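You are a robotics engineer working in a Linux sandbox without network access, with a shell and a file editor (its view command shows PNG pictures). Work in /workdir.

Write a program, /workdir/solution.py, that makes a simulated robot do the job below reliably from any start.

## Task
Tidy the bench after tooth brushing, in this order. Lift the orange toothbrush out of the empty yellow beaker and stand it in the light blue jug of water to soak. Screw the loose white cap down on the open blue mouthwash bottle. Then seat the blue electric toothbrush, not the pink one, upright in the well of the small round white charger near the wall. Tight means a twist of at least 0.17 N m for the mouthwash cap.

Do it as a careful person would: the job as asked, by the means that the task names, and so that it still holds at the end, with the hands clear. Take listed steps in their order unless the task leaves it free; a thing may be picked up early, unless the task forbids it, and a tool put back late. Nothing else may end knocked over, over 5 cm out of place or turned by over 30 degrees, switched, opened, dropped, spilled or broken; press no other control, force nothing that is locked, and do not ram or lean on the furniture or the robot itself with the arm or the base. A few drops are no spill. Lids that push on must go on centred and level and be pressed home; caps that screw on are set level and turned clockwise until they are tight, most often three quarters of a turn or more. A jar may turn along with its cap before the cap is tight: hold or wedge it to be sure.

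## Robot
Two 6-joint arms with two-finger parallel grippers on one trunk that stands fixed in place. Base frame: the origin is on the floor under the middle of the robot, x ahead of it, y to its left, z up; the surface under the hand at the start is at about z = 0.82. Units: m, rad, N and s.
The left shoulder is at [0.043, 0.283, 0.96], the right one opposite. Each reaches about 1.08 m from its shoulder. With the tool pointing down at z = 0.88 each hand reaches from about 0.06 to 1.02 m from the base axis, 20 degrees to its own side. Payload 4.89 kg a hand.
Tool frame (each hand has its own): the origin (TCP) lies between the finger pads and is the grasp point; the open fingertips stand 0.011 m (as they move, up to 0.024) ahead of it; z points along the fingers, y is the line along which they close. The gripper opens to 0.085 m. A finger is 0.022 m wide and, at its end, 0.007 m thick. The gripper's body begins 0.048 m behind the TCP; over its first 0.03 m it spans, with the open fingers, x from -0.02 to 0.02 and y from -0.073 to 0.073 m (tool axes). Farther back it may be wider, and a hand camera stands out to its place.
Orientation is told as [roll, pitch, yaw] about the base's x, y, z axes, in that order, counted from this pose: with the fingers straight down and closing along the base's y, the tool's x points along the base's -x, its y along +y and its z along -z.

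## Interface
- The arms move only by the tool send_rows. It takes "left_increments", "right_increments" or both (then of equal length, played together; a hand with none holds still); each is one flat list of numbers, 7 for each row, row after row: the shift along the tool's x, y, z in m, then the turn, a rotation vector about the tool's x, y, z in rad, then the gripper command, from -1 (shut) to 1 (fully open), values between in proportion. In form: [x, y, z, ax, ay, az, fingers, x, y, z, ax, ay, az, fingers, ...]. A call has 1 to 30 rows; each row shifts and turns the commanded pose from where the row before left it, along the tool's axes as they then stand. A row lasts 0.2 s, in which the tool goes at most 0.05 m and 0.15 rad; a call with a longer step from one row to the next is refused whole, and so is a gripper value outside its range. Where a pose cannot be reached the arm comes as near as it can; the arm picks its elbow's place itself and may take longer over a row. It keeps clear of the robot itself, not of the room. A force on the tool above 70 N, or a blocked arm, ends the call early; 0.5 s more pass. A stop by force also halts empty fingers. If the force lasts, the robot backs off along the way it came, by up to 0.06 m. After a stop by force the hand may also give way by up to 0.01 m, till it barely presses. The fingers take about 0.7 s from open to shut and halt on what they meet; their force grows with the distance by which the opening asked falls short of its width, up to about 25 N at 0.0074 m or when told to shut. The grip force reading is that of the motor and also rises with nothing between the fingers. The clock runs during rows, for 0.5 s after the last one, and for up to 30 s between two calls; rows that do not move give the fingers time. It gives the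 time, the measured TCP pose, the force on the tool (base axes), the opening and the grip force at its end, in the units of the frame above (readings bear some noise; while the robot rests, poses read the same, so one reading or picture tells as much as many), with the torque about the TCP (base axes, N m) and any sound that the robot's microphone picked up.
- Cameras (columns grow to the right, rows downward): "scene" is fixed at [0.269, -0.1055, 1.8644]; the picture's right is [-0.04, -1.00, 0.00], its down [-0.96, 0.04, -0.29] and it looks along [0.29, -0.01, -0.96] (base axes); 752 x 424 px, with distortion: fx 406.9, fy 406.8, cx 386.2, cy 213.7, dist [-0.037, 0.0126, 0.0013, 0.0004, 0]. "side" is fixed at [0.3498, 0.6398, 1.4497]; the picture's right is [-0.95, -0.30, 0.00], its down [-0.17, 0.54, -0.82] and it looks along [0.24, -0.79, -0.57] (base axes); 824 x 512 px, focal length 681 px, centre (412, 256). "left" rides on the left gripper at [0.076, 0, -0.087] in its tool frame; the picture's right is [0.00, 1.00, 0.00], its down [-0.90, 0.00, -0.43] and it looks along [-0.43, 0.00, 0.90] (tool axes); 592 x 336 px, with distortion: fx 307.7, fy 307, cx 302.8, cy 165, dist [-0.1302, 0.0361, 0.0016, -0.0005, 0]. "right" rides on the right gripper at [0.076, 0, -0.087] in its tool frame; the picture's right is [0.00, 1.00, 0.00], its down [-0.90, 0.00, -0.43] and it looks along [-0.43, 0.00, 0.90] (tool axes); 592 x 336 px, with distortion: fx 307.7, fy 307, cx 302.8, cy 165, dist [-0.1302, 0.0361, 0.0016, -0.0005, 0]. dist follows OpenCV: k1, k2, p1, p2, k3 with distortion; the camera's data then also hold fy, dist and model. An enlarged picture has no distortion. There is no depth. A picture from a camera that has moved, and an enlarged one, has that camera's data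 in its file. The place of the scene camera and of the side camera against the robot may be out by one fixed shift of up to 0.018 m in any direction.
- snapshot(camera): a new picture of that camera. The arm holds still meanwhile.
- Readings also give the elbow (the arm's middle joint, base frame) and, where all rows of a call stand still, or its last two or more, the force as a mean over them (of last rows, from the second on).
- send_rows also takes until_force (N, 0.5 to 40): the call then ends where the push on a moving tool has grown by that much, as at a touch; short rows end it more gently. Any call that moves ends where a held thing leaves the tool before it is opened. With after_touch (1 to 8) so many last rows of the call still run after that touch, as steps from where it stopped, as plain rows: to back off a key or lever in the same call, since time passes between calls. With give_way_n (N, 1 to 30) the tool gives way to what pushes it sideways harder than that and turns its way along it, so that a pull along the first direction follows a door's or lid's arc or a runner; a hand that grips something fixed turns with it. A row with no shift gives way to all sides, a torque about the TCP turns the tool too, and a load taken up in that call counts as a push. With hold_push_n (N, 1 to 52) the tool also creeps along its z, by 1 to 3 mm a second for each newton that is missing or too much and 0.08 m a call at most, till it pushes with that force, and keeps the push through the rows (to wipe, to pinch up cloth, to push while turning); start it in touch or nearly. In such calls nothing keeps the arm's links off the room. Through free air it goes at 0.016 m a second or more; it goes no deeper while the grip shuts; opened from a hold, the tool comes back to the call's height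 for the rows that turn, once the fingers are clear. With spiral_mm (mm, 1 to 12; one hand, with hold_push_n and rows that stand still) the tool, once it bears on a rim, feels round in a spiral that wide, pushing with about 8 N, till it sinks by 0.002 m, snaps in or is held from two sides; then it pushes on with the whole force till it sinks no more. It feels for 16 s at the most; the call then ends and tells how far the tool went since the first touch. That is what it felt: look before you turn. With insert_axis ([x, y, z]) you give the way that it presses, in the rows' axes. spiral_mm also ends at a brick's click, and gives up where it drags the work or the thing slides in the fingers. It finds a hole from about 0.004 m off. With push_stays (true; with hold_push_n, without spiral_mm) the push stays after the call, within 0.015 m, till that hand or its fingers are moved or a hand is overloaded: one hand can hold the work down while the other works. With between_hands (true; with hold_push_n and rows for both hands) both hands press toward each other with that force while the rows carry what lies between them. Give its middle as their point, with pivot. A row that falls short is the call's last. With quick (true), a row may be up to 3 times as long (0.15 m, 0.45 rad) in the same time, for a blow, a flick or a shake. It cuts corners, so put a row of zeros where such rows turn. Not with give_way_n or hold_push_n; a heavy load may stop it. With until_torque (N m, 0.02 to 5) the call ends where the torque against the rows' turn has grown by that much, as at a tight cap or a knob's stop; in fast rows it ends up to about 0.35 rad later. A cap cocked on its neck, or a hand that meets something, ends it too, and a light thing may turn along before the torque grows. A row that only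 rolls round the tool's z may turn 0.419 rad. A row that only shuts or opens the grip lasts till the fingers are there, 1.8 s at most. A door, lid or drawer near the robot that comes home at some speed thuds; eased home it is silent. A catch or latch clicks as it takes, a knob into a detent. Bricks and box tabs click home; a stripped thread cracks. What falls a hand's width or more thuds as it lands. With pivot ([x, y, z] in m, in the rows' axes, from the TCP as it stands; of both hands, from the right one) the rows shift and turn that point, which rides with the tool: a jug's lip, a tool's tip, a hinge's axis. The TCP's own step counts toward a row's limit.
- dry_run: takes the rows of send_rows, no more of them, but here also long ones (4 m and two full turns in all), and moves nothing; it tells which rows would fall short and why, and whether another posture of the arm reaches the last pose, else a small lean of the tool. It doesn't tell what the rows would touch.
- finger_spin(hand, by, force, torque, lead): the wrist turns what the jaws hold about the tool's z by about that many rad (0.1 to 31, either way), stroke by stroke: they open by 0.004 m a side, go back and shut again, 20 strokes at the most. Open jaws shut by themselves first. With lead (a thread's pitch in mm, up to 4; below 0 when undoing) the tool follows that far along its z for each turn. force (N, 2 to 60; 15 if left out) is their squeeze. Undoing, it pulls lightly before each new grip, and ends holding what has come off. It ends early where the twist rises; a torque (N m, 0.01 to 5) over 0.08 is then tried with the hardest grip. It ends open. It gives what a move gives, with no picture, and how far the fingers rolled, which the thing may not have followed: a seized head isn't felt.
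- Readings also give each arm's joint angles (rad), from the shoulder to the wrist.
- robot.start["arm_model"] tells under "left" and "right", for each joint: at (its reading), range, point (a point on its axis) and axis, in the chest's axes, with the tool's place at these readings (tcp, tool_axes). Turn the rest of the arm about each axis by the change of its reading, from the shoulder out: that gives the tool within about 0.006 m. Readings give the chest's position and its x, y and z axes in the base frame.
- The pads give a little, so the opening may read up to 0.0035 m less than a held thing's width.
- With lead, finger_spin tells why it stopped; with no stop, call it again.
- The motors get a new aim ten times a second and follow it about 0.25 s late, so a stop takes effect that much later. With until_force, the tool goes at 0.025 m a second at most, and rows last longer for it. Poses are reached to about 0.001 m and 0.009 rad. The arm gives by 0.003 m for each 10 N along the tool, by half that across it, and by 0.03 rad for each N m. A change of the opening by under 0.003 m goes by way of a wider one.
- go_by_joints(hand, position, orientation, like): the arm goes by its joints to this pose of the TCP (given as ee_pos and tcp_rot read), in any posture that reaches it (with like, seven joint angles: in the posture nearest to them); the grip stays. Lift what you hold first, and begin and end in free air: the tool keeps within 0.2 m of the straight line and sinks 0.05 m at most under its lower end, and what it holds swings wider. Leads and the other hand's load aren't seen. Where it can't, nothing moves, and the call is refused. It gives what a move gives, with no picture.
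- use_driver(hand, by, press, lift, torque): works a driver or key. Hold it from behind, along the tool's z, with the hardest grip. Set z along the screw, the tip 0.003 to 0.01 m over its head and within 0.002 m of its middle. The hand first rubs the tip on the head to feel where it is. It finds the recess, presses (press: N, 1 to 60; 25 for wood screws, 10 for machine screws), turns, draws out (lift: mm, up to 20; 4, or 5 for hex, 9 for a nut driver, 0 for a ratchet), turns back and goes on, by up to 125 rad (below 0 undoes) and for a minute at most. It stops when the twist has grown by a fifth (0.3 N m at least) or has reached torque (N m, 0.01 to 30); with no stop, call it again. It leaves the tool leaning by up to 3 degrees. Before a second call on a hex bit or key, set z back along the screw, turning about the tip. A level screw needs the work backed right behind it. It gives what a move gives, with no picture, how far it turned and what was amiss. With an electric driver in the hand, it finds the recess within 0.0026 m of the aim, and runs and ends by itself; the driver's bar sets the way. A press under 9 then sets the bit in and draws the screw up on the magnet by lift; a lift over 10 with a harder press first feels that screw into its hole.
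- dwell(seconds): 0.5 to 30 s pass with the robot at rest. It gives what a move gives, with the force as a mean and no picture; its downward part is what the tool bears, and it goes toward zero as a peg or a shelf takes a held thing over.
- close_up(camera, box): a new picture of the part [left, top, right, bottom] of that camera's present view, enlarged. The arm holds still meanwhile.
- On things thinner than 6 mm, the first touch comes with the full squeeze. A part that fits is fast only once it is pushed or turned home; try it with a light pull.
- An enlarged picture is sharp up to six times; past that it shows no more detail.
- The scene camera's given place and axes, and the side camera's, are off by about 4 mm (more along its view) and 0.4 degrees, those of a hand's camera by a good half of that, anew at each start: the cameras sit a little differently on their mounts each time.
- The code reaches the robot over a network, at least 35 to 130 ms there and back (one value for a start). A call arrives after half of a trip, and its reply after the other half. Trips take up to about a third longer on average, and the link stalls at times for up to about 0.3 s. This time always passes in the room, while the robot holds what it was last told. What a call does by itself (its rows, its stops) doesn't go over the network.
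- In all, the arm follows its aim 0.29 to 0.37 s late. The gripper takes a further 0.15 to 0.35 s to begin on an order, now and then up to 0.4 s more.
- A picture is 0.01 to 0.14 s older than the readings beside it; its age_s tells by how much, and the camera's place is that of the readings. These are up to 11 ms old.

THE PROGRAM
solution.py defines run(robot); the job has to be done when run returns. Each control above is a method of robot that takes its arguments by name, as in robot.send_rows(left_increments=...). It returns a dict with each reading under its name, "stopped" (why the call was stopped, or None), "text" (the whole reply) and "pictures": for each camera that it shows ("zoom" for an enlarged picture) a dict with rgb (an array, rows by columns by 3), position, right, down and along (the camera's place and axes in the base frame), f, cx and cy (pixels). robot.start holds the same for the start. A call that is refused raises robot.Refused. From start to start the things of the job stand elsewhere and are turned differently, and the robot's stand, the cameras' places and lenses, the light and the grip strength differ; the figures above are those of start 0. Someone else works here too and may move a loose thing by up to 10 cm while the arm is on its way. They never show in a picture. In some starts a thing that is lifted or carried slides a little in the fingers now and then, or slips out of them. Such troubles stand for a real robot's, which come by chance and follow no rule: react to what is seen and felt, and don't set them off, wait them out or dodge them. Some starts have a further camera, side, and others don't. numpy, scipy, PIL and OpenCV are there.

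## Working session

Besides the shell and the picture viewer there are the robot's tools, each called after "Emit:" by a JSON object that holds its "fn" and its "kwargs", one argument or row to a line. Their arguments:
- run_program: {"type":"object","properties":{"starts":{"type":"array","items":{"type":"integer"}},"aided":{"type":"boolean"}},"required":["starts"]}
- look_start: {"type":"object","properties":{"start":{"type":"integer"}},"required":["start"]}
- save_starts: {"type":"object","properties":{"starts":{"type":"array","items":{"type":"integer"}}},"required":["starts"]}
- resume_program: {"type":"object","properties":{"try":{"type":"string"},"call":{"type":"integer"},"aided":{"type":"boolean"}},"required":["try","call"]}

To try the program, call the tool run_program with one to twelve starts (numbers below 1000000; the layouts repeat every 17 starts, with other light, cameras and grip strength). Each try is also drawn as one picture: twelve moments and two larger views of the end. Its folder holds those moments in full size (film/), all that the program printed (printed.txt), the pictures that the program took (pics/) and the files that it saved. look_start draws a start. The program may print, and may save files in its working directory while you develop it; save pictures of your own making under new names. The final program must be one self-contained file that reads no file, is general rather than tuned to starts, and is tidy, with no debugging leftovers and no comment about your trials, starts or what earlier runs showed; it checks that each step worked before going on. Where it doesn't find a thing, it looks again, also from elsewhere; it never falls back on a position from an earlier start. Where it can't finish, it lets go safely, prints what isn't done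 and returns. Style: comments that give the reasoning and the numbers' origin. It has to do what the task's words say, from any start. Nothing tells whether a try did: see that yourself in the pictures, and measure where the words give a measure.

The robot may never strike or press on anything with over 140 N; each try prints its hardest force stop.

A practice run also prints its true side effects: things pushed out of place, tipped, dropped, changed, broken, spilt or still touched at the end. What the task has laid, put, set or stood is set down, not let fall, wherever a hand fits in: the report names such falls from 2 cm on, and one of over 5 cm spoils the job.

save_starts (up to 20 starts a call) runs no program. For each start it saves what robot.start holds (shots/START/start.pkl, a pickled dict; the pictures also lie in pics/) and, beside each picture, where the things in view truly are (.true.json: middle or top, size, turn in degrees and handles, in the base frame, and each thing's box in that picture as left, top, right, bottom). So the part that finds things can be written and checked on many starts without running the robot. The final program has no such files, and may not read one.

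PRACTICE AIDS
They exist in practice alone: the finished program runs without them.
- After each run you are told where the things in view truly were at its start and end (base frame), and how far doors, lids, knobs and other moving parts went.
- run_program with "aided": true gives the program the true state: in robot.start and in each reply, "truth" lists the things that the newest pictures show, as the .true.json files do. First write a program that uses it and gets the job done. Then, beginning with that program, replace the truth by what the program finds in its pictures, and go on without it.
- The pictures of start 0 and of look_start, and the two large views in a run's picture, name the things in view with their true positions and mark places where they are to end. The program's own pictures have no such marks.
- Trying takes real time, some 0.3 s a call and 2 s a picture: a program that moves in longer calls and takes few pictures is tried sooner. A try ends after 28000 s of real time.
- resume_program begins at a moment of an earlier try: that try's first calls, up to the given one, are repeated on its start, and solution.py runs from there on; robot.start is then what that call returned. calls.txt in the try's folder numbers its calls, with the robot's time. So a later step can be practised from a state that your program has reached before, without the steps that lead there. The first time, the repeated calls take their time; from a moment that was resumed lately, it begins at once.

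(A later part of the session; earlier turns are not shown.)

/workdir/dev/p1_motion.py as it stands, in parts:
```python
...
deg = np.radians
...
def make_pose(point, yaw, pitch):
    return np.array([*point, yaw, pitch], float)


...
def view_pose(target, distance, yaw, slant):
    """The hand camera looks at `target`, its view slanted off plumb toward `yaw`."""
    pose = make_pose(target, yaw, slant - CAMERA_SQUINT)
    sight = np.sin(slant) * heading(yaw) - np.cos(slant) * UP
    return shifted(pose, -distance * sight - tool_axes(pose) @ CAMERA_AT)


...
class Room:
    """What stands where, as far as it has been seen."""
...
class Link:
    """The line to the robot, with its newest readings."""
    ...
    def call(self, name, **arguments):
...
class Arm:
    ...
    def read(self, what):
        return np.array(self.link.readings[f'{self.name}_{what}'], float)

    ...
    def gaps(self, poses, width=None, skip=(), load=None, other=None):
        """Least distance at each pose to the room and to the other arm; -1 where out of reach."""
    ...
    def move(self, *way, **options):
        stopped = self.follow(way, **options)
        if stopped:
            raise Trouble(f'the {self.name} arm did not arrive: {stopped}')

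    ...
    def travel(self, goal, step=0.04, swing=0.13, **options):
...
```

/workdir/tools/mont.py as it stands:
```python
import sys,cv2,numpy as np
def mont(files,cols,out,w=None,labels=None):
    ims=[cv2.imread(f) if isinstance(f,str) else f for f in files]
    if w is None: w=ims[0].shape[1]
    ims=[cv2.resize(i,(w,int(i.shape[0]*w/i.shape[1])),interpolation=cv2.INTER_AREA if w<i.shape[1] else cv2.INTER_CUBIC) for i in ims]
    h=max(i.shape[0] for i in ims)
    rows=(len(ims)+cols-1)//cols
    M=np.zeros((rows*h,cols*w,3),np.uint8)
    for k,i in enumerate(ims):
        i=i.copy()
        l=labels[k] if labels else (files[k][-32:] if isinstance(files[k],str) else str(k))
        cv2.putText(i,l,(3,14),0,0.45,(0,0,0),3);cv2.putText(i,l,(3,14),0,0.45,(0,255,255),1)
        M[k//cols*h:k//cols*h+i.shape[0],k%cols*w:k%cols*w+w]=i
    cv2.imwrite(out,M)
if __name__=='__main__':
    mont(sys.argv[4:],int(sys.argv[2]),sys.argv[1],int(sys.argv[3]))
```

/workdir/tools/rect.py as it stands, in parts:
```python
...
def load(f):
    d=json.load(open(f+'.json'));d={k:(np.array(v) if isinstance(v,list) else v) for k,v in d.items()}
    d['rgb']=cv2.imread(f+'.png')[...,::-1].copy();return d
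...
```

Emit:
{"fn": "run_program", "kwargs": {
  "starts": [9,26],
  "aided": true
}}

```text
start 9: the program ran to its end; ended at 140 s after 101 calls; force stops 0; side effects: none; picture: runs/007_start9/film.png
truly, at the start (base frame, m): toothbrush middle [0.5, -0.072, 0.918], turned -90.0 degrees; jug top [0.477, -0.501, 0.824], turned -43.0 degrees; mouthwash bottle middle [0.46, 0.249, 0.874], turned 67.0 degrees; electric toothbrush middle [0.77, 0.2, 0.941], turned -90.0 degrees; toothbrush charger well top [0.925, 0.175, 0.834], turned -90.0 degrees; mouthwash cap middle [0.655, 0.22, 0.982], turned -90.0 degrees; mouthwash bottle middle [0.655, 0.22, 0.904], turned -90.0 degrees; hand soap pump middle [0.654, 0.1, 0.975], slid to -0.0 (shut 0.0, open 0.012); beaker middle [0.5, -0.07, 0.865], turned -90.0 degrees; toothbrush key middle [0.753, 0.2, 0.92], slid to -0.0 (shut 0.0, open 0.003); hand soap bottle middle [0.665, 0.1, 0.886], turned -90.0 degrees; nail polish cap middle [0.65, -0.05, 0.858], turned -90.0 degrees; electric toothbrush middle [0.77, 0.135, 0.941], turned -90.0 degrees; mouthwash cap middle [0.47, 0.08, 0.829], turned -90.0 degrees; nail polish bottle middle [0.65, -0.05, 0.837], turned -90.0 degrees; folded glasses middle [0.65, 0.57, 0.841], turned -85.0 degrees
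truly, at the end (base frame, m): toothbrush middle [0.479, -0.494, 0.908], turned -97.0 degrees; mouthwash bottle middle [0.46, 0.249, 0.874], turned 66.0 degrees; electric toothbrush middle [0.923, 0.175, 0.955], turned -30.0 degrees; toothbrush charger well top [0.925, 0.175, 0.834], turned -90.0 degrees; toothbrush key middle [0.915, 0.161, 0.934], slid to -0.0 (shut 0.0, open 0.003); steamer nozzle middle [0.961, 0.305, 1.056], turned to -0.0 degrees (shut 0.0, open 45.0); toothbrush key middle [0.753, 0.135, 0.92], slid to -0.0 (shut 0.0, open 0.003); facial steamer middle [0.919, 0.305, 0.927], turned -90.0 degrees; electric toothbrush middle [0.77, 0.135, 0.941], turned -90.0 degrees; toothbrush charger middle [0.925, 0.175, 0.841], turned -90.0 degrees; facial steamer plug middle [1.088, 0.235, 0.99], turned -90.0 degrees; mouthwash cap middle [0.655, 0.22, 0.982], turned -90.0 degrees; steamer switch middle [0.831, 0.31, 0.836], turned to -9.0 degrees (shut -9.0, open 9.0); toothbrush charger plug middle [1.088, 0.145, 0.99], turned -90.0 degrees; hand soap pump middle [0.654, 0.1, 0.975], slid to -0.0 (shut 0.0, open 0.012); toothbrush charger cord middle [1.049, 0.155, 0.861]
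truly, parts that move: hand soap pump slides from 0 (shut) to 12 (open) mm: -0 at the start, -0 to -0 on the way, -0 at the end; toothbrush key slides from 0 (shut) to 3 (open) mm: -0 at the start, -0 to -0 on the way, -0 at the end; sprung arm of the tongs turns from 0 (shut) to 12 (open) degrees: 12 at the start, 12 to 12 on the way, 12 at the end; straightener arm turns from -9 (shut) to 0 (open) degrees: -9 at the start, -9 to -9 on the way, -9 at the end; steamer switch turns from -9 (shut) to 9 (open) degrees: -9 at the start, -9 to -9 on the way, -9 at the end; steamer nozzle turns from 0 (shut) to 45 (open) degrees: -0 at the start, -0 to -0 on the way, -0 at the end; UV start key slides from 0 (shut) to 3 (open) mm: -0 at the start, -0 to -0 on the way, -0 at the end; nail lamp key slides from 0 (shut) to 3 (open) mm: -0 at the start, -0 to -0 on the way, -0 at the end
ottle', 'centre': [0.46, 0.249, 0.874], 'yaw': 67.0, 'tilt': 0, 'foot_top_z': [0.82, 0.928]}
       {'name': 'mouthwash cap', 'centre': [0.459, 0.249, 0.923], 'yaw': -31.0, 'tilt': 0, 'foot_top_z': [0.914, 0.932]}
       {'name': 'mouthwash bottle', 'centre': [0.46, 0.249, 0.874], 'yaw': 66.0, 'tilt': 0, 'foot_top_z': [0.82, 0.928]}
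       {'name': 'mouthwash cap', 'centre': [0.459, 0.249, 0.923], 'yaw': -32.0, 'tilt': 0, 'foot_top_z': [0.914, 0.932]}
   right travel to [ 0.45 -0.3   1.15] [0. 0.] gap 0.044 legs 1 t 103.2
   left travel to [0.775 0.258 1.009] [-95.  48.] gap 0.036 legs 3 t 110.5
ebrush [ 0.77    0.2061  0.9621 -1.658   0.84  ] w 0.0267 22.0 F [0.5 0.4 0.3] T [-0.03 -0.03  0.04] t 120.3
lift [ 0.7694  0.206   1.0221 -1.658   0.84  ] w 0.0267 22.4 F [-0.3 -0.7 -1.3] T [0. 0. 0.] t 122.2
       {'name': 'electric toothbrush', 'centre': [0.769, 0.2, 1.002], 'yaw': -90.0, 'tilt': 0, 'foot_top_z': [0.88, 1.123]}
       {'name': 'electric toothbrush', 'centre': [0.77, 0.135, 0.941], 'yaw': -90.0, 'tilt': 0, 'foot_top_z': [0.82, 1.063]}
   left travel to [0.92  0.178 1.019] [-35.  48.] gap 0.029 legs 1 t 122.2
       {'name': 'electric toothbrush', 'centre': [0.924, 0.174, 0.989], 'yaw': -30.0, 'tilt': 1, 'foot_top_z': [0.867, 1.11]}
       {'name': 'electric toothbrush', 'centre': [0.77, 0.135, 0.941], 'yaw': -90.0, 'tilt': 0, 'foot_top_z': [0.82, 1.063]}
over [ 0.9193  0.1775  1.0093 -0.6079  0.834 ] w 0.0267 22.3 F [ 0.2  0.3 -1.3] T [-0.01  0.05  0.02] t 129.5
   stopped: stopped in row 30 (left hand): the force on the tool changed by as much as was asked; the commanded pose now lies on the row's line, as far along as the tool got
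touch [ 0.9186  0.1781  0.9763 -0.6085  0.836 ] w 0.0267 22.4 F [0.6 0.1 0. ] T [-0.01 -0.1   0.04] t 136.4
[ 0.9198  0.178   0.979  -0.6109  0.8378]
       {'name': 'electric toothbrush', 'centre': [0.923, 0.174, 0.956], 'yaw': -30.0, 'tilt': 0, 'foot_top_z': [0.834, 1.077]}
       {'name': 'toothbrush charger well', 'top': [0.925, 0.175, 0.834], 'yaw': -90.0}
       {'name': 'electric toothbrush', 'centre': [0.77, 0.135, 0.941], 'yaw': -90.0, 'tilt': 0, 'foot_top_z': [0.82, 1.063]}
       {'name': 'electric toothbrush', 'centre': [0.923, 0.175, 0.955], 'yaw': -30.0, 'tilt': 0, 'foot_top_z': [0.834, 1.077]}
       {'name': 'toothbrush charger well', 'top': [0.925, 0.175, 0.834], 'yaw': -90.0}
       {'name': 'electric toothbrush', 'centre': [0.77, 0.135, 0.941], 'yaw': -90.0, 'tilt': 0, 'foot_top_z': [0.82, 1.063]}

start 26: the program ran to its end; ended at 148 s after 99 calls; force stops 0; side effects: none; picture: runs/007_start26/film.png
truly, at the start (base frame, m): toothbrush middle [0.5, -0.072, 0.918], turned -90.0 degrees; jug top [0.477, -0.501, 0.824], turned -43.0 degrees; mouthwash bottle middle [0.46, 0.249, 0.874], turned 67.0 degrees; electric toothbrush middle [0.77, 0.2, 0.941], turned -90.0 degrees; toothbrush charger well top [0.925, 0.175, 0.834], turned -90.0 degrees; mouthwash cap middle [0.655, 0.22, 0.982], turned -90.0 degrees; beaker middle [0.5, -0.07, 0.865], turned -90.0 degrees; nail polish cap middle [0.65, -0.05, 0.858], turned -90.0 degrees; hand soap pump middle [0.654, 0.1, 0.975], slid to -0.0 (shut 0.0, open 0.012); nail polish bottle middle [0.65, -0.05, 0.837], turned -90.0 degrees; mouthwash bottle middle [0.655, 0.22, 0.904], turned -90.0 degrees; wax pot middle [0.69, -0.222, 0.864], turned -110.0 degrees; gel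 nail tip middle [0.74, -0.033, 0.849], turned -90.0 degrees; hand soap bottle middle [0.665, 0.1, 0.886], turned -90.0 degrees; gel nail tip middle [0.74, -0.014, 0.849], turned -90.0 degrees; gel nail tip middle [0.74, 0.005, 0.849], turned -90.0 degrees
truly, at the end (base frame, m): toothbrush middle [0.472, -0.493, 0.909], turned -90.0 degrees; mouthwash bottle middle [0.461, 0.249, 0.874], turned 67.0 degrees; electric toothbrush middle [0.924, 0.175, 0.955], turned -30.0 degrees; toothbrush charger well top [0.925, 0.175, 0.834], turned -90.0 degrees; toothbrush key middle [0.916, 0.16, 0.934], slid to -0.0 (shut 0.0, open 0.003); steamer nozzle middle [0.961, 0.305, 1.056], turned to -0.0 degrees (shut 0.0, open 45.0); toothbrush key middle [0.753, 0.135, 0.92], slid to -0.0 (shut 0.0, open 0.003); facial steamer middle [0.919, 0.305, 0.927], turned -90.0 degrees; electric toothbrush middle [0.77, 0.135, 0.941], turned -90.0 degrees; toothbrush charger middle [0.925, 0.175, 0.841], turned -90.0 degrees; facial steamer plug middle [1.088, 0.235, 0.99], turned -90.0 degrees; steamer switch middle [0.831, 0.31, 0.836], turned to -9.0 degrees (shut -9.0, open 9.0); mouthwash cap middle [0.655, 0.22, 0.982], turned -90.0 degrees; toothbrush charger plug middle [1.088, 0.145, 0.99], turned -90.0 degrees; hand soap pump middle [0.654, 0.1, 0.975], slid to -0.0 (shut 0.0, open 0.012); toothbrush charger cord middle [1.049, 0.155, 0.861]
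truly, parts that move: hand soap pump slides from 0 (shut) to 12 (open) mm: -0 at the start, -0 to -0 on the way, -0 at the end; toothbrush key slides from 0 (shut) to 3 (open) mm: -0 at the start, -0 to -0 on the way, -0 at the end; sprung arm of the tongs turns from 0 (shut) to 12 (open) degrees: 12 at the start, 12 to 12 on the way, 12 at the end; straightener arm turns from -9 (shut) to 0 (open) degrees: -9 at the start, -9 to -9 on the way, -9 at the end; steamer switch turns from -9 (shut) to 9 (open) degrees: -9 at the start, -9 to -9 on the way, -9 at the end; steamer nozzle turns from 0 (shut) to 45 (open) degrees: -0 at the start, -0 to -0 on the way, -0 at the end; UV start key slides from 0 (shut) to 3 (open) mm: -0 at the start, -0 to -0 on the way, -0 at the end; nail lamp key slides from 0 (shut) to 3 (open) mm: -0 at the start, -0 to -0 on the way, -0 at the end
'centre': [0.46, 0.249, 0.874], 'yaw': 68.0, 'tilt': 0, 'foot_top_z': [0.82, 0.928]}
       {'name': 'mouthwash cap', 'centre': [0.46, 0.249, 0.923], 'yaw': -31.0, 'tilt': 0, 'foot_top_z': [0.914, 0.932]}
       {'name': 'mouthwash bottle', 'centre': [0.46, 0.249, 0.874], 'yaw': 67.0, 'tilt': 0, 'foot_top_z': [0.82, 0.928]}
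       {'name': 'mouthwash cap', 'centre': [0.46, 0.249, 0.923], 'yaw': -32.0, 'tilt': 0, 'foot_top_z': [0.914, 0.932]}
   right travel to [ 0.45 -0.3   1.15] [0. 0.] gap 0.044 legs 1 t 111.7
   left travel to [0.775 0.258 1.009] [-95.  48.] gap 0.036 legs 3 t 120.1
ebrush [ 0.7699  0.2062  0.9618 -1.657   0.838 ] w 0.0267 35.7 F [1.2 0.1 0.2] T [-0.05 -0.03  0.  ] t 129.1
lift [ 0.7696  0.2066  1.0208 -1.6613  0.839 ] w 0.0267 36.0 F [-0.9  0.4 -1.5] T [ 0.01 -0.01  0.02] t 131.2
       {'name': 'electric toothbrush', 'centre': [0.769, 0.2, 1.001], 'yaw': -90.0, 'tilt': 0, 'foot_top_z': [0.879, 1.122]}
       {'name': 'electric toothbrush', 'centre': [0.77, 0.135, 0.941], 'yaw': -90.0, 'tilt': 0, 'foot_top_z': [0.82, 1.063]}
   left travel to [0.92  0.178 1.019] [-35.  48.] gap 0.029 legs 1 t 131.2
       {'name': 'electric toothbrush', 'centre': [0.925, 0.174, 0.989], 'yaw': -30.0, 'tilt': 0, 'foot_top_z': [0.867, 1.11]}
       {'name': 'electric toothbrush', 'centre': [0.77, 0.135, 0.941], 'yaw': -90.0, 'tilt': 0, 'foot_top_z': [0.82, 1.063]}
over [ 0.9193  0.1779  1.0094 -0.612   0.838 ] w 0.0267 35.0 F [-0.3  0.5 -1. ] T [ 0.02  0.   -0.03] t 136.4
   stopped: stopped in row 30 (left hand): the force on the tool changed by as much as was asked; the commanded pose now lies on the row's line, as far along as the tool got
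touch [ 0.9186  0.1783  0.9756 -0.612   0.843 ] w 0.0267 36.3 F [0.  0.9 0.6] T [-0.01 -0.01  0.  ] t 143.7
[ 0.9198  0.178   0.979  -0.6109  0.8378]
       {'name': 'electric toothbrush', 'centre': [0.924, 0.175, 0.956], 'yaw': -30.0, 'tilt': 0, 'foot_top_z': [0.834, 1.077]}
       {'name': 'toothbrush charger well', 'top': [0.925, 0.175, 0.834], 'yaw': -90.0}
       {'name': 'electric toothbrush', 'centre': [0.77, 0.135, 0.941], 'yaw': -90.0, 'tilt': 0, 'foot_top_z': [0.82, 1.063]}
       {'name': 'electric toothbrush', 'centre': [0.924, 0.175, 0.955], 'yaw': -30.0, 'tilt': 0, 'foot_top_z': [0.834, 1.077]}
       {'name': 'toothbrush charger well', 'top': [0.925, 0.175, 0.834], 'yaw': -90.0}
       {'name': 'electric toothbrush', 'centre': [0.77, 0.135, 0.941], 'yaw': -90.0, 'tilt': 0, 'foot_top_z': [0.82, 1.063]}
```

```bash
cd /workdir; cut -c1-330 runs/007_start9/printed.txt | head -120
```

```text
   left travel to [0.45 0.5  1.15] [0. 0.] gap 0.09 legs 1 t 0.0
   right travel to [0.5   0.047 0.962] [ 90. -45.] gap 0.052 legs 1 t 2.2
grasp [ 0.4997  0.0054  0.92    1.569  -0.782 ] w 0.0122 21.1 F [-0.1 -0.3 -0.2] T [0.04 0.   0.  ] t 9.3
lift [ 0.4992  0.0045  0.9593  1.5699 -0.787 ] w 0.0122 21.6 F [-0.4  0.4 -0.3] T [0.01 0.   0.  ] t 10.8
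       {'name': 'toothbrush', 'centre': [0.5, -0.072, 0.958], 'yaw': -90.0, 'tilt': 0, 'foot_top_z': [0.95, 0.966]}
  carry [ 0.4993  0.0045  1.0294  1.5706 -0.794 ] w 0.0122 21.7 F [0.1 0.3 0.4] T [0.04 0.01 0.  ] t 12.6
       {'name': 'toothbrush', 'centre': [0.5, -0.072, 1.028], 'yaw': -90.0, 'tilt': 1, 'foot_top_z': [1.019, 1.037]}
  carry [ 0.4991  0.005   1.1008  1.574  -0.784 ] w 0.0122 21.9 F [ 0.3  0.  -0.1] T [0.03 0.03 0.01] t 14.2
       {'name': 'toothbrush', 'centre': [0.5, -0.072, 1.099], 'yaw': -89.0, 'tilt': 0, 'foot_top_z': [1.091, 1.106]}
  carry [ 0.4984  0.0023  1.1707  1.5669 -0.785 ] w 0.0122 21.8 F [-0.1  0.4 -0.9] T [ 0.03  0.01 -0.01] t 15.9
       {'name': 'toothbrush', 'centre': [0.498, -0.075, 1.169], 'yaw': -90.0, 'tilt': 0, 'foot_top_z': [1.161, 1.177]}
  carry [ 0.4945 -0.0763  1.1717  1.568  -0.545 ] w 0.0122 21.8 F [-0.6  0.2 -0.5] T [-0.02 -0.01  0.03] t 17.5
       {'name': 'toothbrush', 'centre': [0.495, -0.151, 1.151], 'yaw': -90.0, 'tilt': 14, 'foot_top_z': [1.123, 1.18]}
  carry [ 0.4933 -0.1601  1.1712  1.5732 -0.293 ] w 0.0122 21.9 F [-0.2  0.5  0.2] T [ 0.03 -0.01  0.  ] t 19.1
       {'name': 'toothbrush', 'centre': [0.494, -0.227, 1.133], 'yaw': -89.0, 'tilt': 28, 'foot_top_z': [1.084, 1.182]}
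  carry [ 0.4866 -0.2431  1.1713  1.5731 -0.054 ] w 0.0122 21.8 F [ 0.5  0.8 -0.8] T [ 0.04 -0.02 -0.02] t 20.8
       {'name': 'toothbrush', 'centre': [0.487, -0.299, 1.119], 'yaw': -89.0, 'tilt': 42, 'foot_top_z': [1.052, 1.185]}
  carry [ 0.4849 -0.3241  1.1716  1.567   0.187 ] w 0.0122 21.9 F [0.6 0.8 0. ] T [-0.02  0.03 -0.03] t 22.4
       {'name': 'toothbrush', 'centre': [0.485, -0.366, 1.107], 'yaw': -90.0, 'tilt': 56, 'foot_top_z': [1.028, 1.186]}
  carry [ 0.481  -0.4069  1.1732  1.5671  0.441 ] w 0.0122 22.0 F [-0.5  0.2  0. ] T [ 0.01 -0.02 -0.03] t 24.1
       {'name': 'toothbrush', 'centre': [0.481, -0.431, 1.1], 'yaw': -90.0, 'tilt': 70, 'foot_top_z': [1.012, 1.188]}
  carry [ 0.4776 -0.49    1.1705  1.5736  0.679 ] w 0.0122 21.7 F [ 0.3  0.7 -0.5] T [-0.01 -0.02  0.  ] t 25.7
       {'name': 'toothbrush', 'centre': [0.478, -0.496, 1.094], 'yaw': -84.0, 'tilt': 84, 'foot_top_z': [1.002, 1.185]}
  carry [ 0.4772 -0.4887  1.1704  1.5729  0.683 ] w 0.0122 21.9 F [ 0.   0.2 -0.6] T [-0.01 -0.01  0.01] t 26.9
       {'name': 'toothbrush', 'centre': [0.477, -0.495, 1.094], 'yaw': -88.0, 'tilt': 84, 'foot_top_z': [1.002, 1.185]}
in [ 0.4778 -0.4886  1.0032  1.5729  0.683 ] w 0.0122 22.4 F [-0.2 -0.3  0.4] T [-0.01  0.02 -0.02] t 30.0
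[ 0.477  -0.4891  0.9913  1.5708  0.6807]
   stopped: stopped in row 12 (right hand): the force on the tool changed by as much as was asked; the commanded pose now lies on the row's line, as far along as the tool got
touch [ 0.4774 -0.4892  0.9922  1.5716  0.679 ] w 0.0122 21.7 F [ 0.3 -0.2  0.5] T [0.04 0.02 0.02] t 33.0
bout the tool's z of: [5.411, -0.524]
chest position: [-0.0, 0.0, 0.9602]
chest axes: [[1.0, 0.0, 0.0], [0.0, 1.0, 0.0], [0.0, 0.0, 1.0]]
stopped in row 12 (right hand): the force on the tool changed by as much as was asked; the commanded pose now lies on the row's line, as far along as the tool got
       {'name': 'toothbrush', 'centre': [0.478, -0.495, 0.915], 'yaw': -84.0, 'tilt': 84, 'foot_top_z': [0.824, 1.007]}
open [ 0.4774 -0.4892  0.9923  1.5736  0.679 ] w 0.0399 0.0 F [-0.2  0.1 -1.1] T [-0.01 -0.02  0.01] t 34.6
       {'name': 'toothbrush', 'centre': [0.479, -0.494, 0.908], 'yaw': -97.0, 'tilt': 63, 'foot_top_z': [0.824, 0.993]}
   left travel to [0.46  0.318 0.909] [-90.  58.] gap 0.05 legs 1 t 36.0
pre [ 0.4598  0.2593  0.8727 -1.5707  1.012 ] w 0.0704 0.0 F [-0.6 -0.2 -0.8] T [0.02 0.   0.02] t 42.1
hold [ 0.4598  0.2594  0.8727 -1.5707  1.012 ] w 0.0435 22.2 F [ 0.7 -0.4 -0.3] T [-0.02 -0.02  0.01] t 44.5
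       {'name': 'mouthwash bottle', 'centre': [0.46, 0.249, 0.874], 'yaw': 67.0, 'tilt': 0, 'foot_top_z': [0.82, 0.928]}
   right travel to [0.47  0.08  0.909] [90.  0.] gap 0.006 legs 3 t 44.5
cap [0.4707 0.0802 0.8492 1.571  0.002 ] w 0.0295 21.6 F [0.5 0.2 1. ] T [ 0.    0.03 -0.01] t 53.0
       {'name': 'mouthwash cap', 'centre': [0.468, 0.079, 0.859], 'yaw': -90.0, 'tilt': 0, 'foot_top_z': [0.85, 0.868]}
   right travel to [0.46  0.249 0.981] [130.   0.] gap 0.016 legs 1 t 54.2
over [ 0.4599  0.2489  0.9632  2.267  -0.004 ] w 0.0295 20.9 F [-0.8  0.4  0.1] T [-0.03 -0.02  0.03] t 60.1
   stopped: stopped in row 9 (right hand): the force on the tool changed by as much as was asked; the commanded pose now lies on the row's line, as far along as the tool got
touch [ 0.4586  0.2478  0.957   2.267  -0.004 ] w 0.0295 21.9 F [ 0.5 -1.   0.5] T [0.02 0.01 0.02] t 62.5
 L [ 0.4597  0.2595  0.8727 -1.5727  1.012 ] w 0.0435 22.0 F [ 0.1  0.2 -0.3] T [0.01 0.   0.02] t 62.5
       {'name': 'mouthwash cap', 'centre': [0.459, 0.248, 0.937], 'yaw': -50.0, 'tilt': 0, 'foot_top_z': [0.928, 0.946]}
stroke 0 [ 0.4593  0.2485  0.9473  0.873  -0.    ] w 0.0295 21.8 F [1.2 1.9 0.2] T [ 0.1  -0.08 -0.02] t 65.0
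 L [ 0.4595  0.2592  0.8728 -1.5727  1.012 ] w 0.0435 21.7 F [-1.3 -1.3  1.4] T [ 0.06 -0.04 -0.01] t 65.0
      ["right joints allow a turn about the tool's z of: [2.967, -2.967]"]
       {'name': 'mouthwash bottle', 'centre': [0.459, 0.249, 0.874], 'yaw': 67.0, 'tilt': 0, 'foot_top_z': [0.82, 0.928]}
       {'name': 'mouthwash cap', 'centre': [0.459, 0.248, 0.927], 'yaw': -130.0, 'tilt': 0, 'foot_top_z': [0.918, 0.936]}
  regrip [ 0.4593  0.2482  0.9477  2.272  -0.    ] w 0.0293 21.4 F [2.  0.4 0.7] T [ 0.05 -0.06  0.04] t 71.5
stroke 1 [0.4591 0.2485 0.9469 0.873  0.    ] w 0.0293 22.0 F [1.1 0.2 3.3] T [ 0.12 -0.04  0.02] t 73.9
 L [ 0.4596  0.2594  0.8727 -1.573   1.016 ] w 0.0435 21.6 F [-1.4 -0.4  0. ] T [-0.11 -0.03 -0.06] t 73.9
      ["right joints allow a turn about the tool's z of: [2.967, -2.967]"]
       {'name': 'mouthwash bottle', 'centre': [0.459, 0.249, 0.874], 'yaw': 67.0, 'tilt': 0, 'foot_top_z': [0.82, 0.928]}
       {'name': 'mouthwash cap', 'centre': [0.459, 0.249, 0.925], 'yaw': 150.0, 'tilt': 0, 'foot_top_z': [0.916, 0.934]}
  regrip [0.4594 0.2483 0.945  2.267  0.    ] w 0.0294 21.5 F [ 0.8  0.3 -0.7] T [ 0.02 -0.01  0.01] t 80.8
stroke 2 [0.4594 0.2485 0.9442 0.878  0.002 ] w 0.0294 21.3 F [0.8 0.8 4. ] T [ 0.02 -0.01  0.04] t 83.1
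 L [ 0.4597  0.2594  0.8727 -1.573   1.016 ] w 0.0435 21.7 F [-1.8 -0.2  0.4] T [-0.06 -0.04 -0.03] t 83.1
      ["right joints allow a turn about the tool's z of: [2.967, -2.967]"]
       {'name': 'mouthwash bottle', 'centre': [0.459, 0.249, 0.874], 'yaw': 67.0, 'tilt': 0, 'foot_top_z': [0.82, 0.928]}
       {'name': 'mouthwash cap', 'centre': [0.459, 0.248, 0.924], 'yaw': 70.0, 'tilt': 0, 'foot_top_z': [0.915, 0.933]}
  regrip [0.459  0.2485 0.9414 2.269  0.    ] w 0.0294 21.4 F [1.8 0.8 0.8] T [ 0.    0.   -0.01] t 90.1
stroke 3 [0.4592 0.2488 0.9406 0.874  0.    ] w 0.0294 21.8 F [1.6 1.4 3.7] T [0.18 0.01 0.03] t 92.4
 L [ 0.4595  0.2594  0.8727 -1.5734  1.016 ] w 0.0435 21.8 F [-1.2  0.3  0.2] T [-0.07 -0.1  -0.09] t 92.4
      ["right joints allow a turn about the tool's z of: [2.967, -2.967]"]
       {'name': 'mouthwash bottle', 'centre': [0.459, 0.249, 0.874], 'yaw': 67.0, 'tilt': 0, 'foot_top_z': [0.82, 0.928]}
       {'name': 'mouthwash cap', 'centre': [0.459, 0.249, 0.923], 'yaw': -10.0, 'tilt': 0, 'foot_top_z': [0.914, 0.932]}
  regrip [ 0.4593  0.2487  0.9391  2.267  -0.01  ] w 0.0294 21.8 F [ 0.4 -0.1  0.4] T [-0.03 -0.05 -0.03] t 98.7
   stopped: stopped in row 4 (right hand): the torque grew by the amount asked; the commanded pose is now the measured one
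stroke 4 [ 0.4592  0.2486  0.9389  1.8851 -0.009 ] w 0.0294 22.0 F [ 0.5 -0.3  0.6] T [ 0.01  0.03 -0.3 ] t 100.1
 L [ 0.4597  0.2594  0.8728 -1.5673  1.012 ] w 0.0435 21.7 F [-0.5 -0.6 -0.4] T [ 0.01 -0.04  0.28] t 100.1
      ["right joints allow a turn about the tool's z of: [4.014, -1.92]", 'stopped in row 4 (right hand): the torque grew by the amount asked; the commanded pose is now the measured one']
       {'name': 'mouthwash bottle', 'centre': [0.46, 0.249, 0.874], 'yaw': 67.0, 'tilt': 0, 'foot_top_z': [0.82, 0.928]}
       {'name': 'mouthwash cap', 'centre': [0.459, 0.249, 0.923], 'yaw': -31.0, 'tilt': 0, 'foot_top_z': [0.914, 0.932]}
       {'name': 'mouthwash bottle', 'centre': [0.46, 0.249, 0.874], 'yaw': 66.0, 'tilt': 0, 'foot_top_z': [0.82, 0.928]}
       {'name': 'mouthwash cap', 'centre': [0.459, 0.249, 0.923], 'yaw': -32.0, 'tilt': 0, 'foot_top_z': [0.914, 0.932]}
   right travel to [ 0.45 -0.3   1.15] [0. 0.] gap 0.044 legs 1 t 103.2
   left travel to [0.775 0.258 1.009] [-95.  48.] gap 0.036 legs 3 t 110.5
ebrush [ 0.77    0.2061  0.9621 -1.658   0.84  ] w 0.0267 22.0 F [0.5 0.4 0.3] T [-0.03 -0.03  0.04] t 120.3
lift [ 0.7694  0.206   1.0221 -1.658   0.84  ] w 0.0267 22.4 F [-0.3 -0.7 -1.3] T [0. 0. 0.] t 122.2
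       {'name': 'electric toothbrush', 'centre': [0.769, 0.2, 1.002], 'yaw': -90.0, 'tilt': 0, 'foot_top_z': [0.88, 1.123]}
       {'name': 'electric toothbrush', 'centre': [0.77, 0.135, 0.941], 'yaw': -90.0, 'tilt': 0, 'foot_top_z': [0.82, 1.063]}
   left travel to [0.92  0.178 1.019] [-35.  48.] gap 0.029 legs 1 t 122.2
       {'name': 'electric toothbrush', 'centre': [0.924, 0.174, 0.989], 'yaw': -30.0, 'tilt': 1, 'foot_top_z': [0.867, 1.11]}
       {'name': 'electric toothbrush', 'centre': [0.77, 0.135, 0.941], 'yaw': -90.0, 'tilt': 0, 'foot_top_z': [0.82, 1.063]}
over [ 0.9193  0.1775  1.0093 -0.6079  0.834 ] w 0.0267 22.3 F [ 0.2  0.3 -1.3] T [-0.01  0.05  0.02] t 129.5
   stopped: stopped in row 30 (left hand): the force on the tool changed by as much as was asked; the commanded pose now lies on the row's line, as far along as the tool got
touch [ 0.9186  0.1781  0.9763 -0.6085  0.836 ] w 0.0267 22.4 F [0.6 0.1 0. ] T [-0.01 -0.1   0.04] t 136.4
[ 0.9198  0.178   0.979  -0.6109  0.8378]
       {'name': 'electric toothbrush', 'centre': [0.923, 0.174, 0.956], 'yaw': -30.0, 'tilt': 0, 'foot_top_z': [0.834, 1.077]}
       {'name': 'toothbrush charger well', 'top': [0.925, 0.175, 0.834], 'yaw': -90.0}
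       {'name': 'electric toothbrush', 'centre': [0.77, 0.135, 0.941], 'yaw': -90.0, 'tilt': 0, 'foot_top_z': [0.82, 1.063]}
       {'name': 'electric toothbrush', 'centre': [0.923, 0.175, 0.955], 'yaw': -30.0, 'tilt': 0, 'foot_top_z': [0.834, 1.077]}
       {'name': 'toothbrush charger well', 'top': [0.925, 0.175, 0.834], 'yaw': -90.0}
       {'name': 'electric toothbrush', 'centre': [0.77, 0.135, 0.941], 'yaw': -90.0, 'tilt': 0, 'foot_top_z': [0.82, 1.063]}
```

View /workdir/runs/007_start9/film.png

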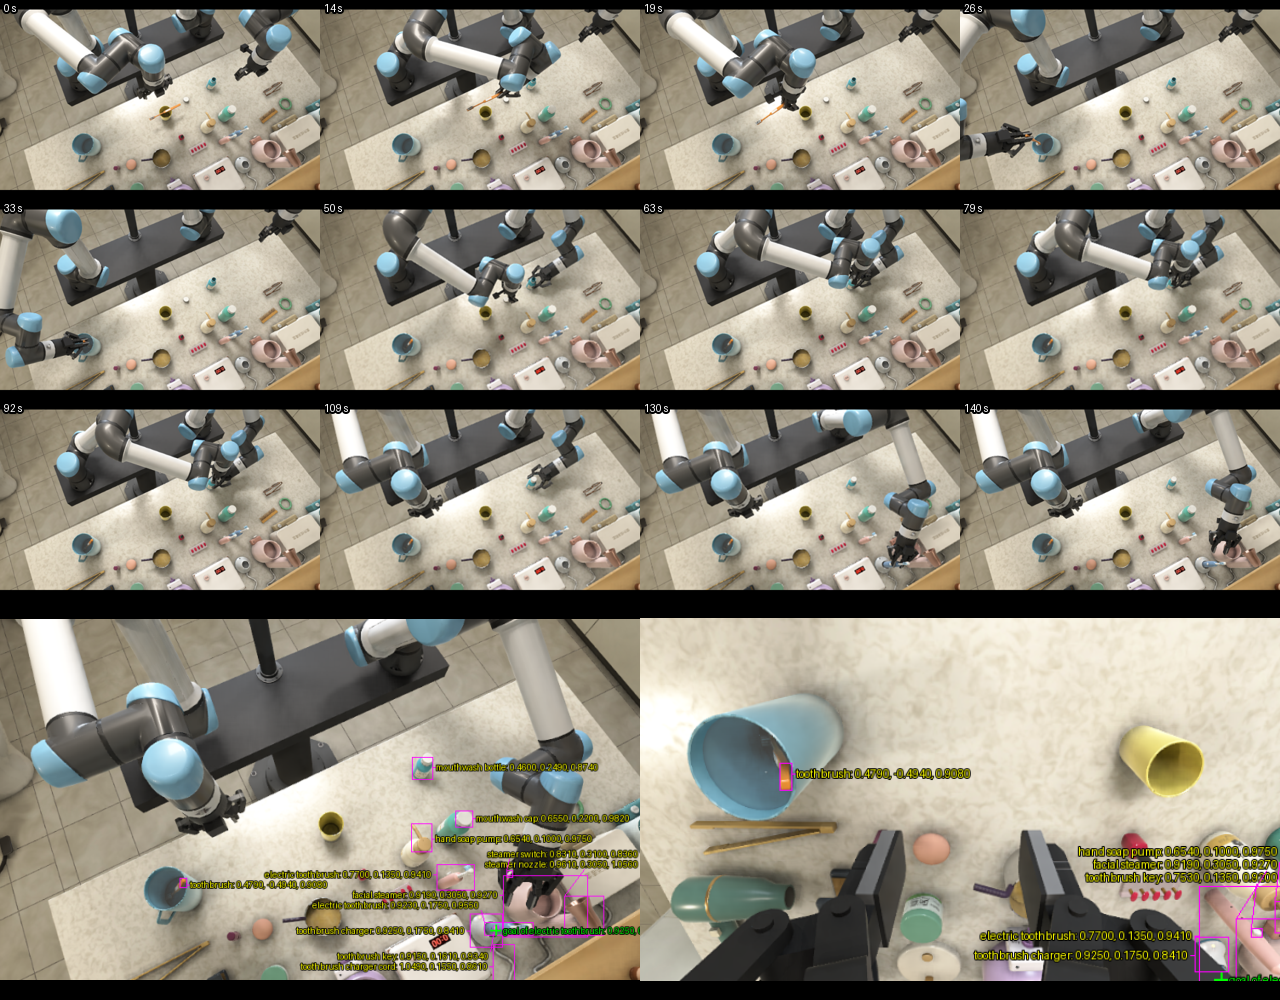

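```bash
cd /workdir
df -h /workdir | tail -1; python3 tools/mont.py out/m.png 4 400 $(for i in $(seq 0 16); do ls shots/$i/pics/*left.png; done); cat dev/x3.py | head -60; ls out | head -50
```

```text
/dev/vda        252G  1.6G   80G   2% /
def run(robot):
    b=Bot(robot)
    L,Rr='left','right'
    T={t['name']+str(t.get('size',[0])[0]):t for t in robot.start['truth']}
    if abs(robot.start['left_ee_pos'][0]-0.5574)<1e-3:
        for d in (0.05,0.02,0.01,0.005,0.002,0.001):
            for s in (1,-1,1,-1):
                p,R=b.pose(L);r=b.play({L:[[s*d*.7,s*d*.7,0,0,0,0,1]]});p1=b.pose(L)[0];r1=r['left_tcp_rot']
                r=b.call('dwell',seconds=0.5)
                print(d,'err',(p1-p-DOWN@[s*d*.7,s*d*.7,0])*1e3,r1,'after dwell',(b.pose(L)[0]-p1)*1e3,r['left_tcp_rot'])
        for a in (0.1,0.01,-0.005,-0.005,-0.1):
            r=b.play({L:[[0,0,0,a,0,0,1]]});r1=r['left_tcp_rot'];r=b.play({L:[[0,0,0,0,0,0,1]]});print(a,r1,r['left_tcp_rot'])
    e=[t for t in robot.start['truth'] if t['name']=='toothbrush'][0]['centre']
    cap=np.array([e[0]-0.03,e[1]+0.152,0.838])
    for h,sg in ((Rr,-1),(L,1)):
        for yaw,y,d,tilt in ((0,0.3,0.5,0),(-70,0.25,0.42,15),(70,0.2,0.42,15),(0,0.2,0.42,30)):
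            b.go(h,look_pose([0.48,sg*y,0.82],d,D(yaw),D(tilt)));b.snap(h)
        for yaw,d,tilt in ((0,0.25,20),(-90*sg,0.2,25),(90*sg,0.2,25)):
            b.go(h,look_pose(cap,0.3,D(yaw),D(tilt)),look_pose(cap,d,D(yaw),D(tilt)));zoom_at(b,h,b.snap(h),cap,60)
            b.go(h,look_pose(cap,0.3,D(yaw),D(tilt)))
        b.go(h,(np.array([0.45,sg*0.45,1.2]),tool()))
    b.log.append(('cap',cap))
    b.save()
a.png
b.png
c.png
m.png
```

View /workdir/out/m.png

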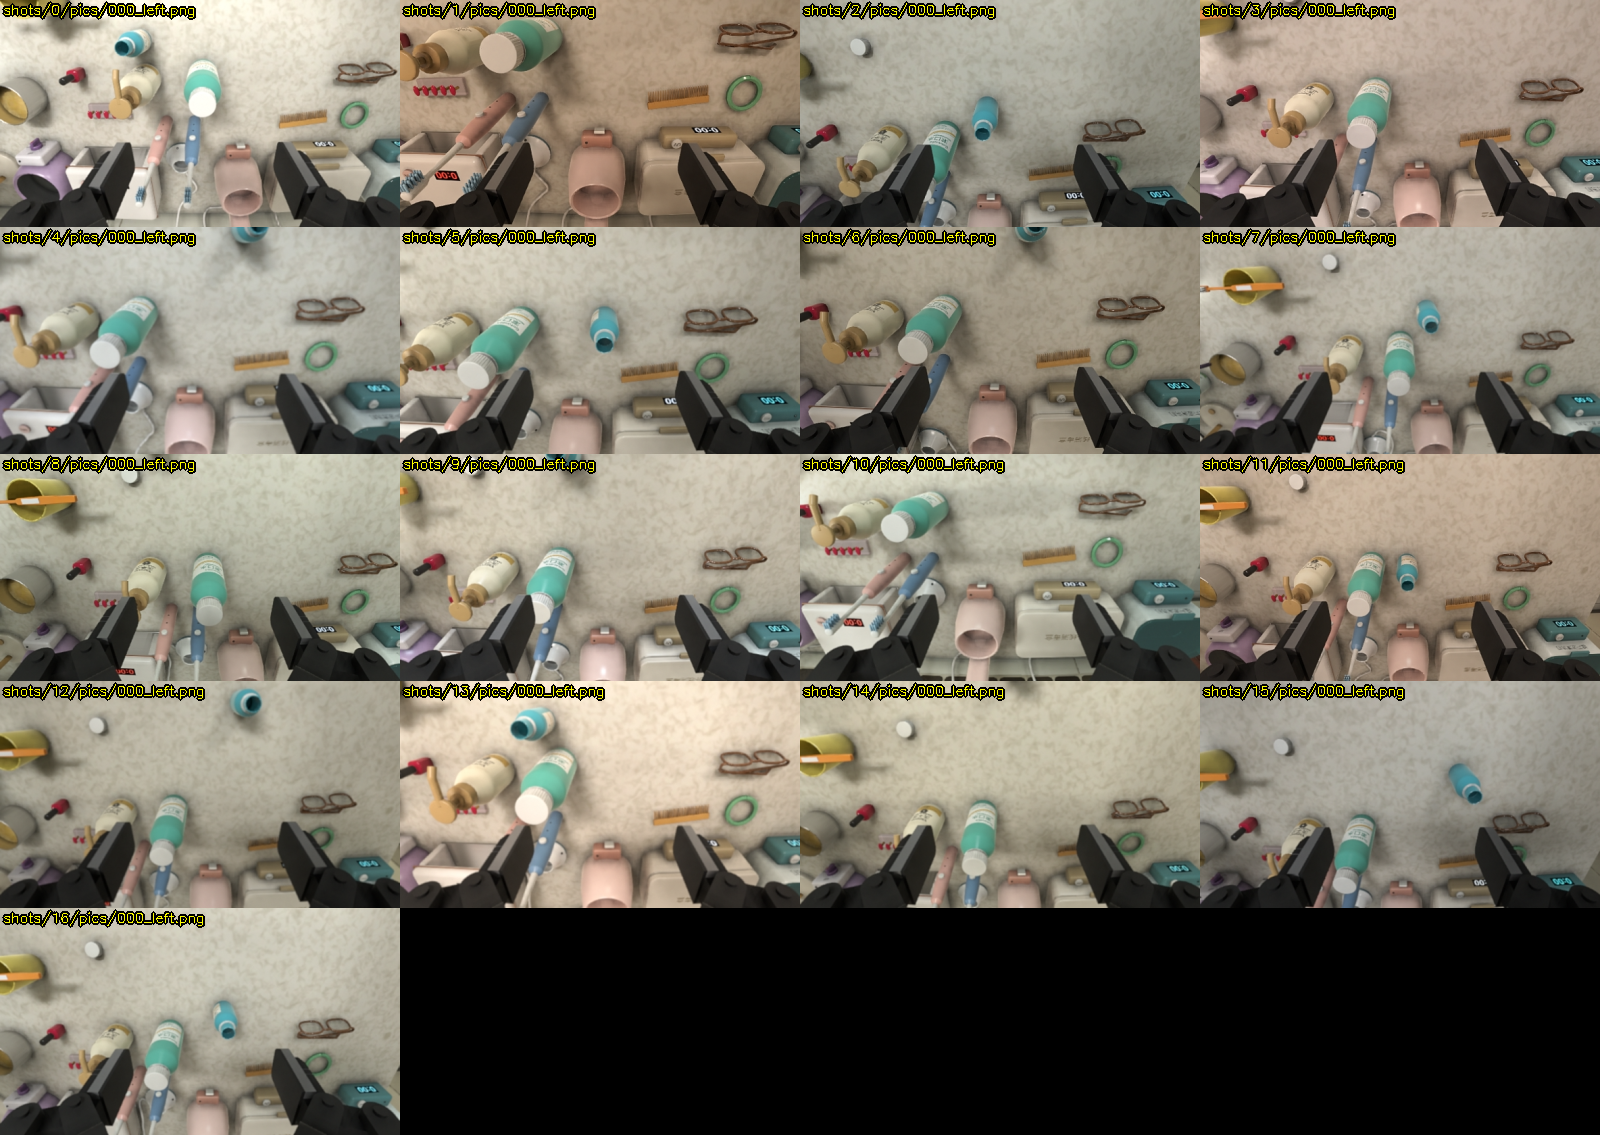

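```bash
cd /workdir; cat > dev/dbg.py <<'E'
#DBG
import pickle
LOG=[]
def dump():
    pickle.dump(LOG,open('log.pkl','wb'))
np.set_printoptions(precision=4,suppress=True,linewidth=160)
#END
E
cat > dev/x5.py <<'E'

def stations():
    out=[]
    for y in np.arange(-.5,-.04,.1): out.append(('right','front',[.3,y,1.33],0,22))
    out+= [('right','cal',[.45,-.15,1.28],-70,15),('right','cal',[.45,-.4,1.28],70,15)]
    for y in np.arange(0.0,.51,.05): out.append(('left','front',[.3,y,1.33],0,22))
    out+= [('left','cal',[.45,.4,1.28],-70,15),('left','cal',[.45,.15,1.28],70,15)]
    for y in np.arange(0.0,.41,.05): out.append(('left','back',[.58,y,1.33],0,33))
    return out
def run(robot):
    link=Link(robot);room=Room();L,R=Arm('left',link,room),Arm('right',link,room);L.other,R.other=R,L
    A={'left':L,'right':R}
    LOG.append(('start',{k:v for k,v in robot.start.items() if k!='pictures'}))
    try:
        L.travel(make_pose([.35,.6,1.2],0,0));last='right'
        for h,tag,c,yaw,sl in stations():
            if h!=last: R.travel(make_pose([.35,-.6,1.2],0,0));last=h
            p=view_pose(np.array(c),0,deg(yaw),deg(sl));A[h].move(p)
            r=link.call('snapshot',camera=h)
            LOG.append((tag,h,r['pictures'][h],{k:v for k,v in link.readings.items() if k!='pictures'},r.get('truth')))
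    finally: dump()
E
cat dev/p1_motion.py dev/dbg.py dev/x5.py > solution.py
python3 - <<'E'
import pickle,numpy as np
exec(open('solution.py').read())
class Rb: start=pickle.load(open('shots/9/start.pkl','rb'))
link=Link(Rb);room=Room();L,R=Arm('left',link,room),Arm('right',link,room);L.other,R.other=R,L
A={'left':L,'right':R}
for h,tag,c,yaw,sl in stations():
    p=view_pose(np.array(c),0,deg(yaw),deg(sl));print(h,tag,p.round(2),A[h].gaps(p,skip=['arm']).round(3))
print(L.gaps(make_pose([.35,.6,1.2],0,0)))
print({k:(v if k!='rgb' else v.shape) for k,v in Rb.start['pictures']['left'].items()})
E
```

```text
right front [ 0.37 -0.5   1.24  0.   -0.06] [0.09]
right front [ 0.37 -0.4   1.24  0.   -0.06] [0.09]
right front [ 0.37 -0.3   1.24  0.   -0.06] [0.09]
right front [ 0.37 -0.2   1.24  0.   -0.06] [0.09]
right front [ 0.37 -0.1   1.24  0.   -0.06] [0.09]
right cal [ 0.47 -0.21  1.18 -1.22 -0.18] [0.09]
right cal [ 0.47 -0.34  1.18  1.22 -0.18] [0.09]
left front [ 0.37  0.    1.24  0.   -0.06] [0.09]
left front [ 0.37  0.05  1.24  0.   -0.06] [0.09]
left front [ 0.37  0.1   1.24  0.   -0.06] [0.09]
left front [ 0.37  0.15  1.24  0.   -0.06] [0.09]
left front [ 0.37  0.2   1.24  0.   -0.06] [0.09]
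left front [ 0.37  0.25  1.24  0.   -0.06] [0.09]
left front [ 0.37  0.3   1.24  0.   -0.06] [0.09]
left front [ 0.37  0.35  1.24  0.   -0.06] [0.09]
left front [ 0.37  0.4   1.24  0.   -0.06] [0.09]
left front [ 0.37  0.45  1.24  0.   -0.06] [0.09]
left front [ 0.37  0.5   1.24  0.   -0.06] [0.09]
left cal [ 0.47  0.34  1.18 -1.22 -0.18] [0.09]
left cal [ 0.47  0.21  1.18  1.22 -0.18] [0.09]
left back [0.67 0.   1.25 0.   0.13] [0.09]
left back [0.67 0.05 1.25 0.   0.13] [0.09]
left back [0.67 0.1  1.25 0.   0.13] [0.09]
left back [0.67 0.15 1.25 0.   0.13] [0.09]
left back [0.67 0.2  1.25 0.   0.13] [0.09]
left back [0.67 0.25 1.25 0.   0.13] [0.09]
left back [0.67 0.3  1.25 0.   0.13] [0.09]
left back [0.67 0.35 1.25 0.   0.13] [0.09]
left back [0.67 0.4  1.25 0.   0.13] [0.09]
[0.0902]
{'position': array([0.4815, 0.3094, 1.2053]), 'right': array([0.0009, 1.    , 0.0003]), 'down': array([ 0.9021, -0.0009,  0.4314]), 'along': array([ 0.4314, -0.0001, -0.9021]), 'f': 307.7, 'cx': 302.8, 'cy': 165.0, 'fy': 307.0, 'dist': array([-0.1302,  0.0361,  0.0016, -0.0005,  0.    ]), 'model': 'radial', 'age_s': 0.124, 'rgb': (336, 592, 3)}
```

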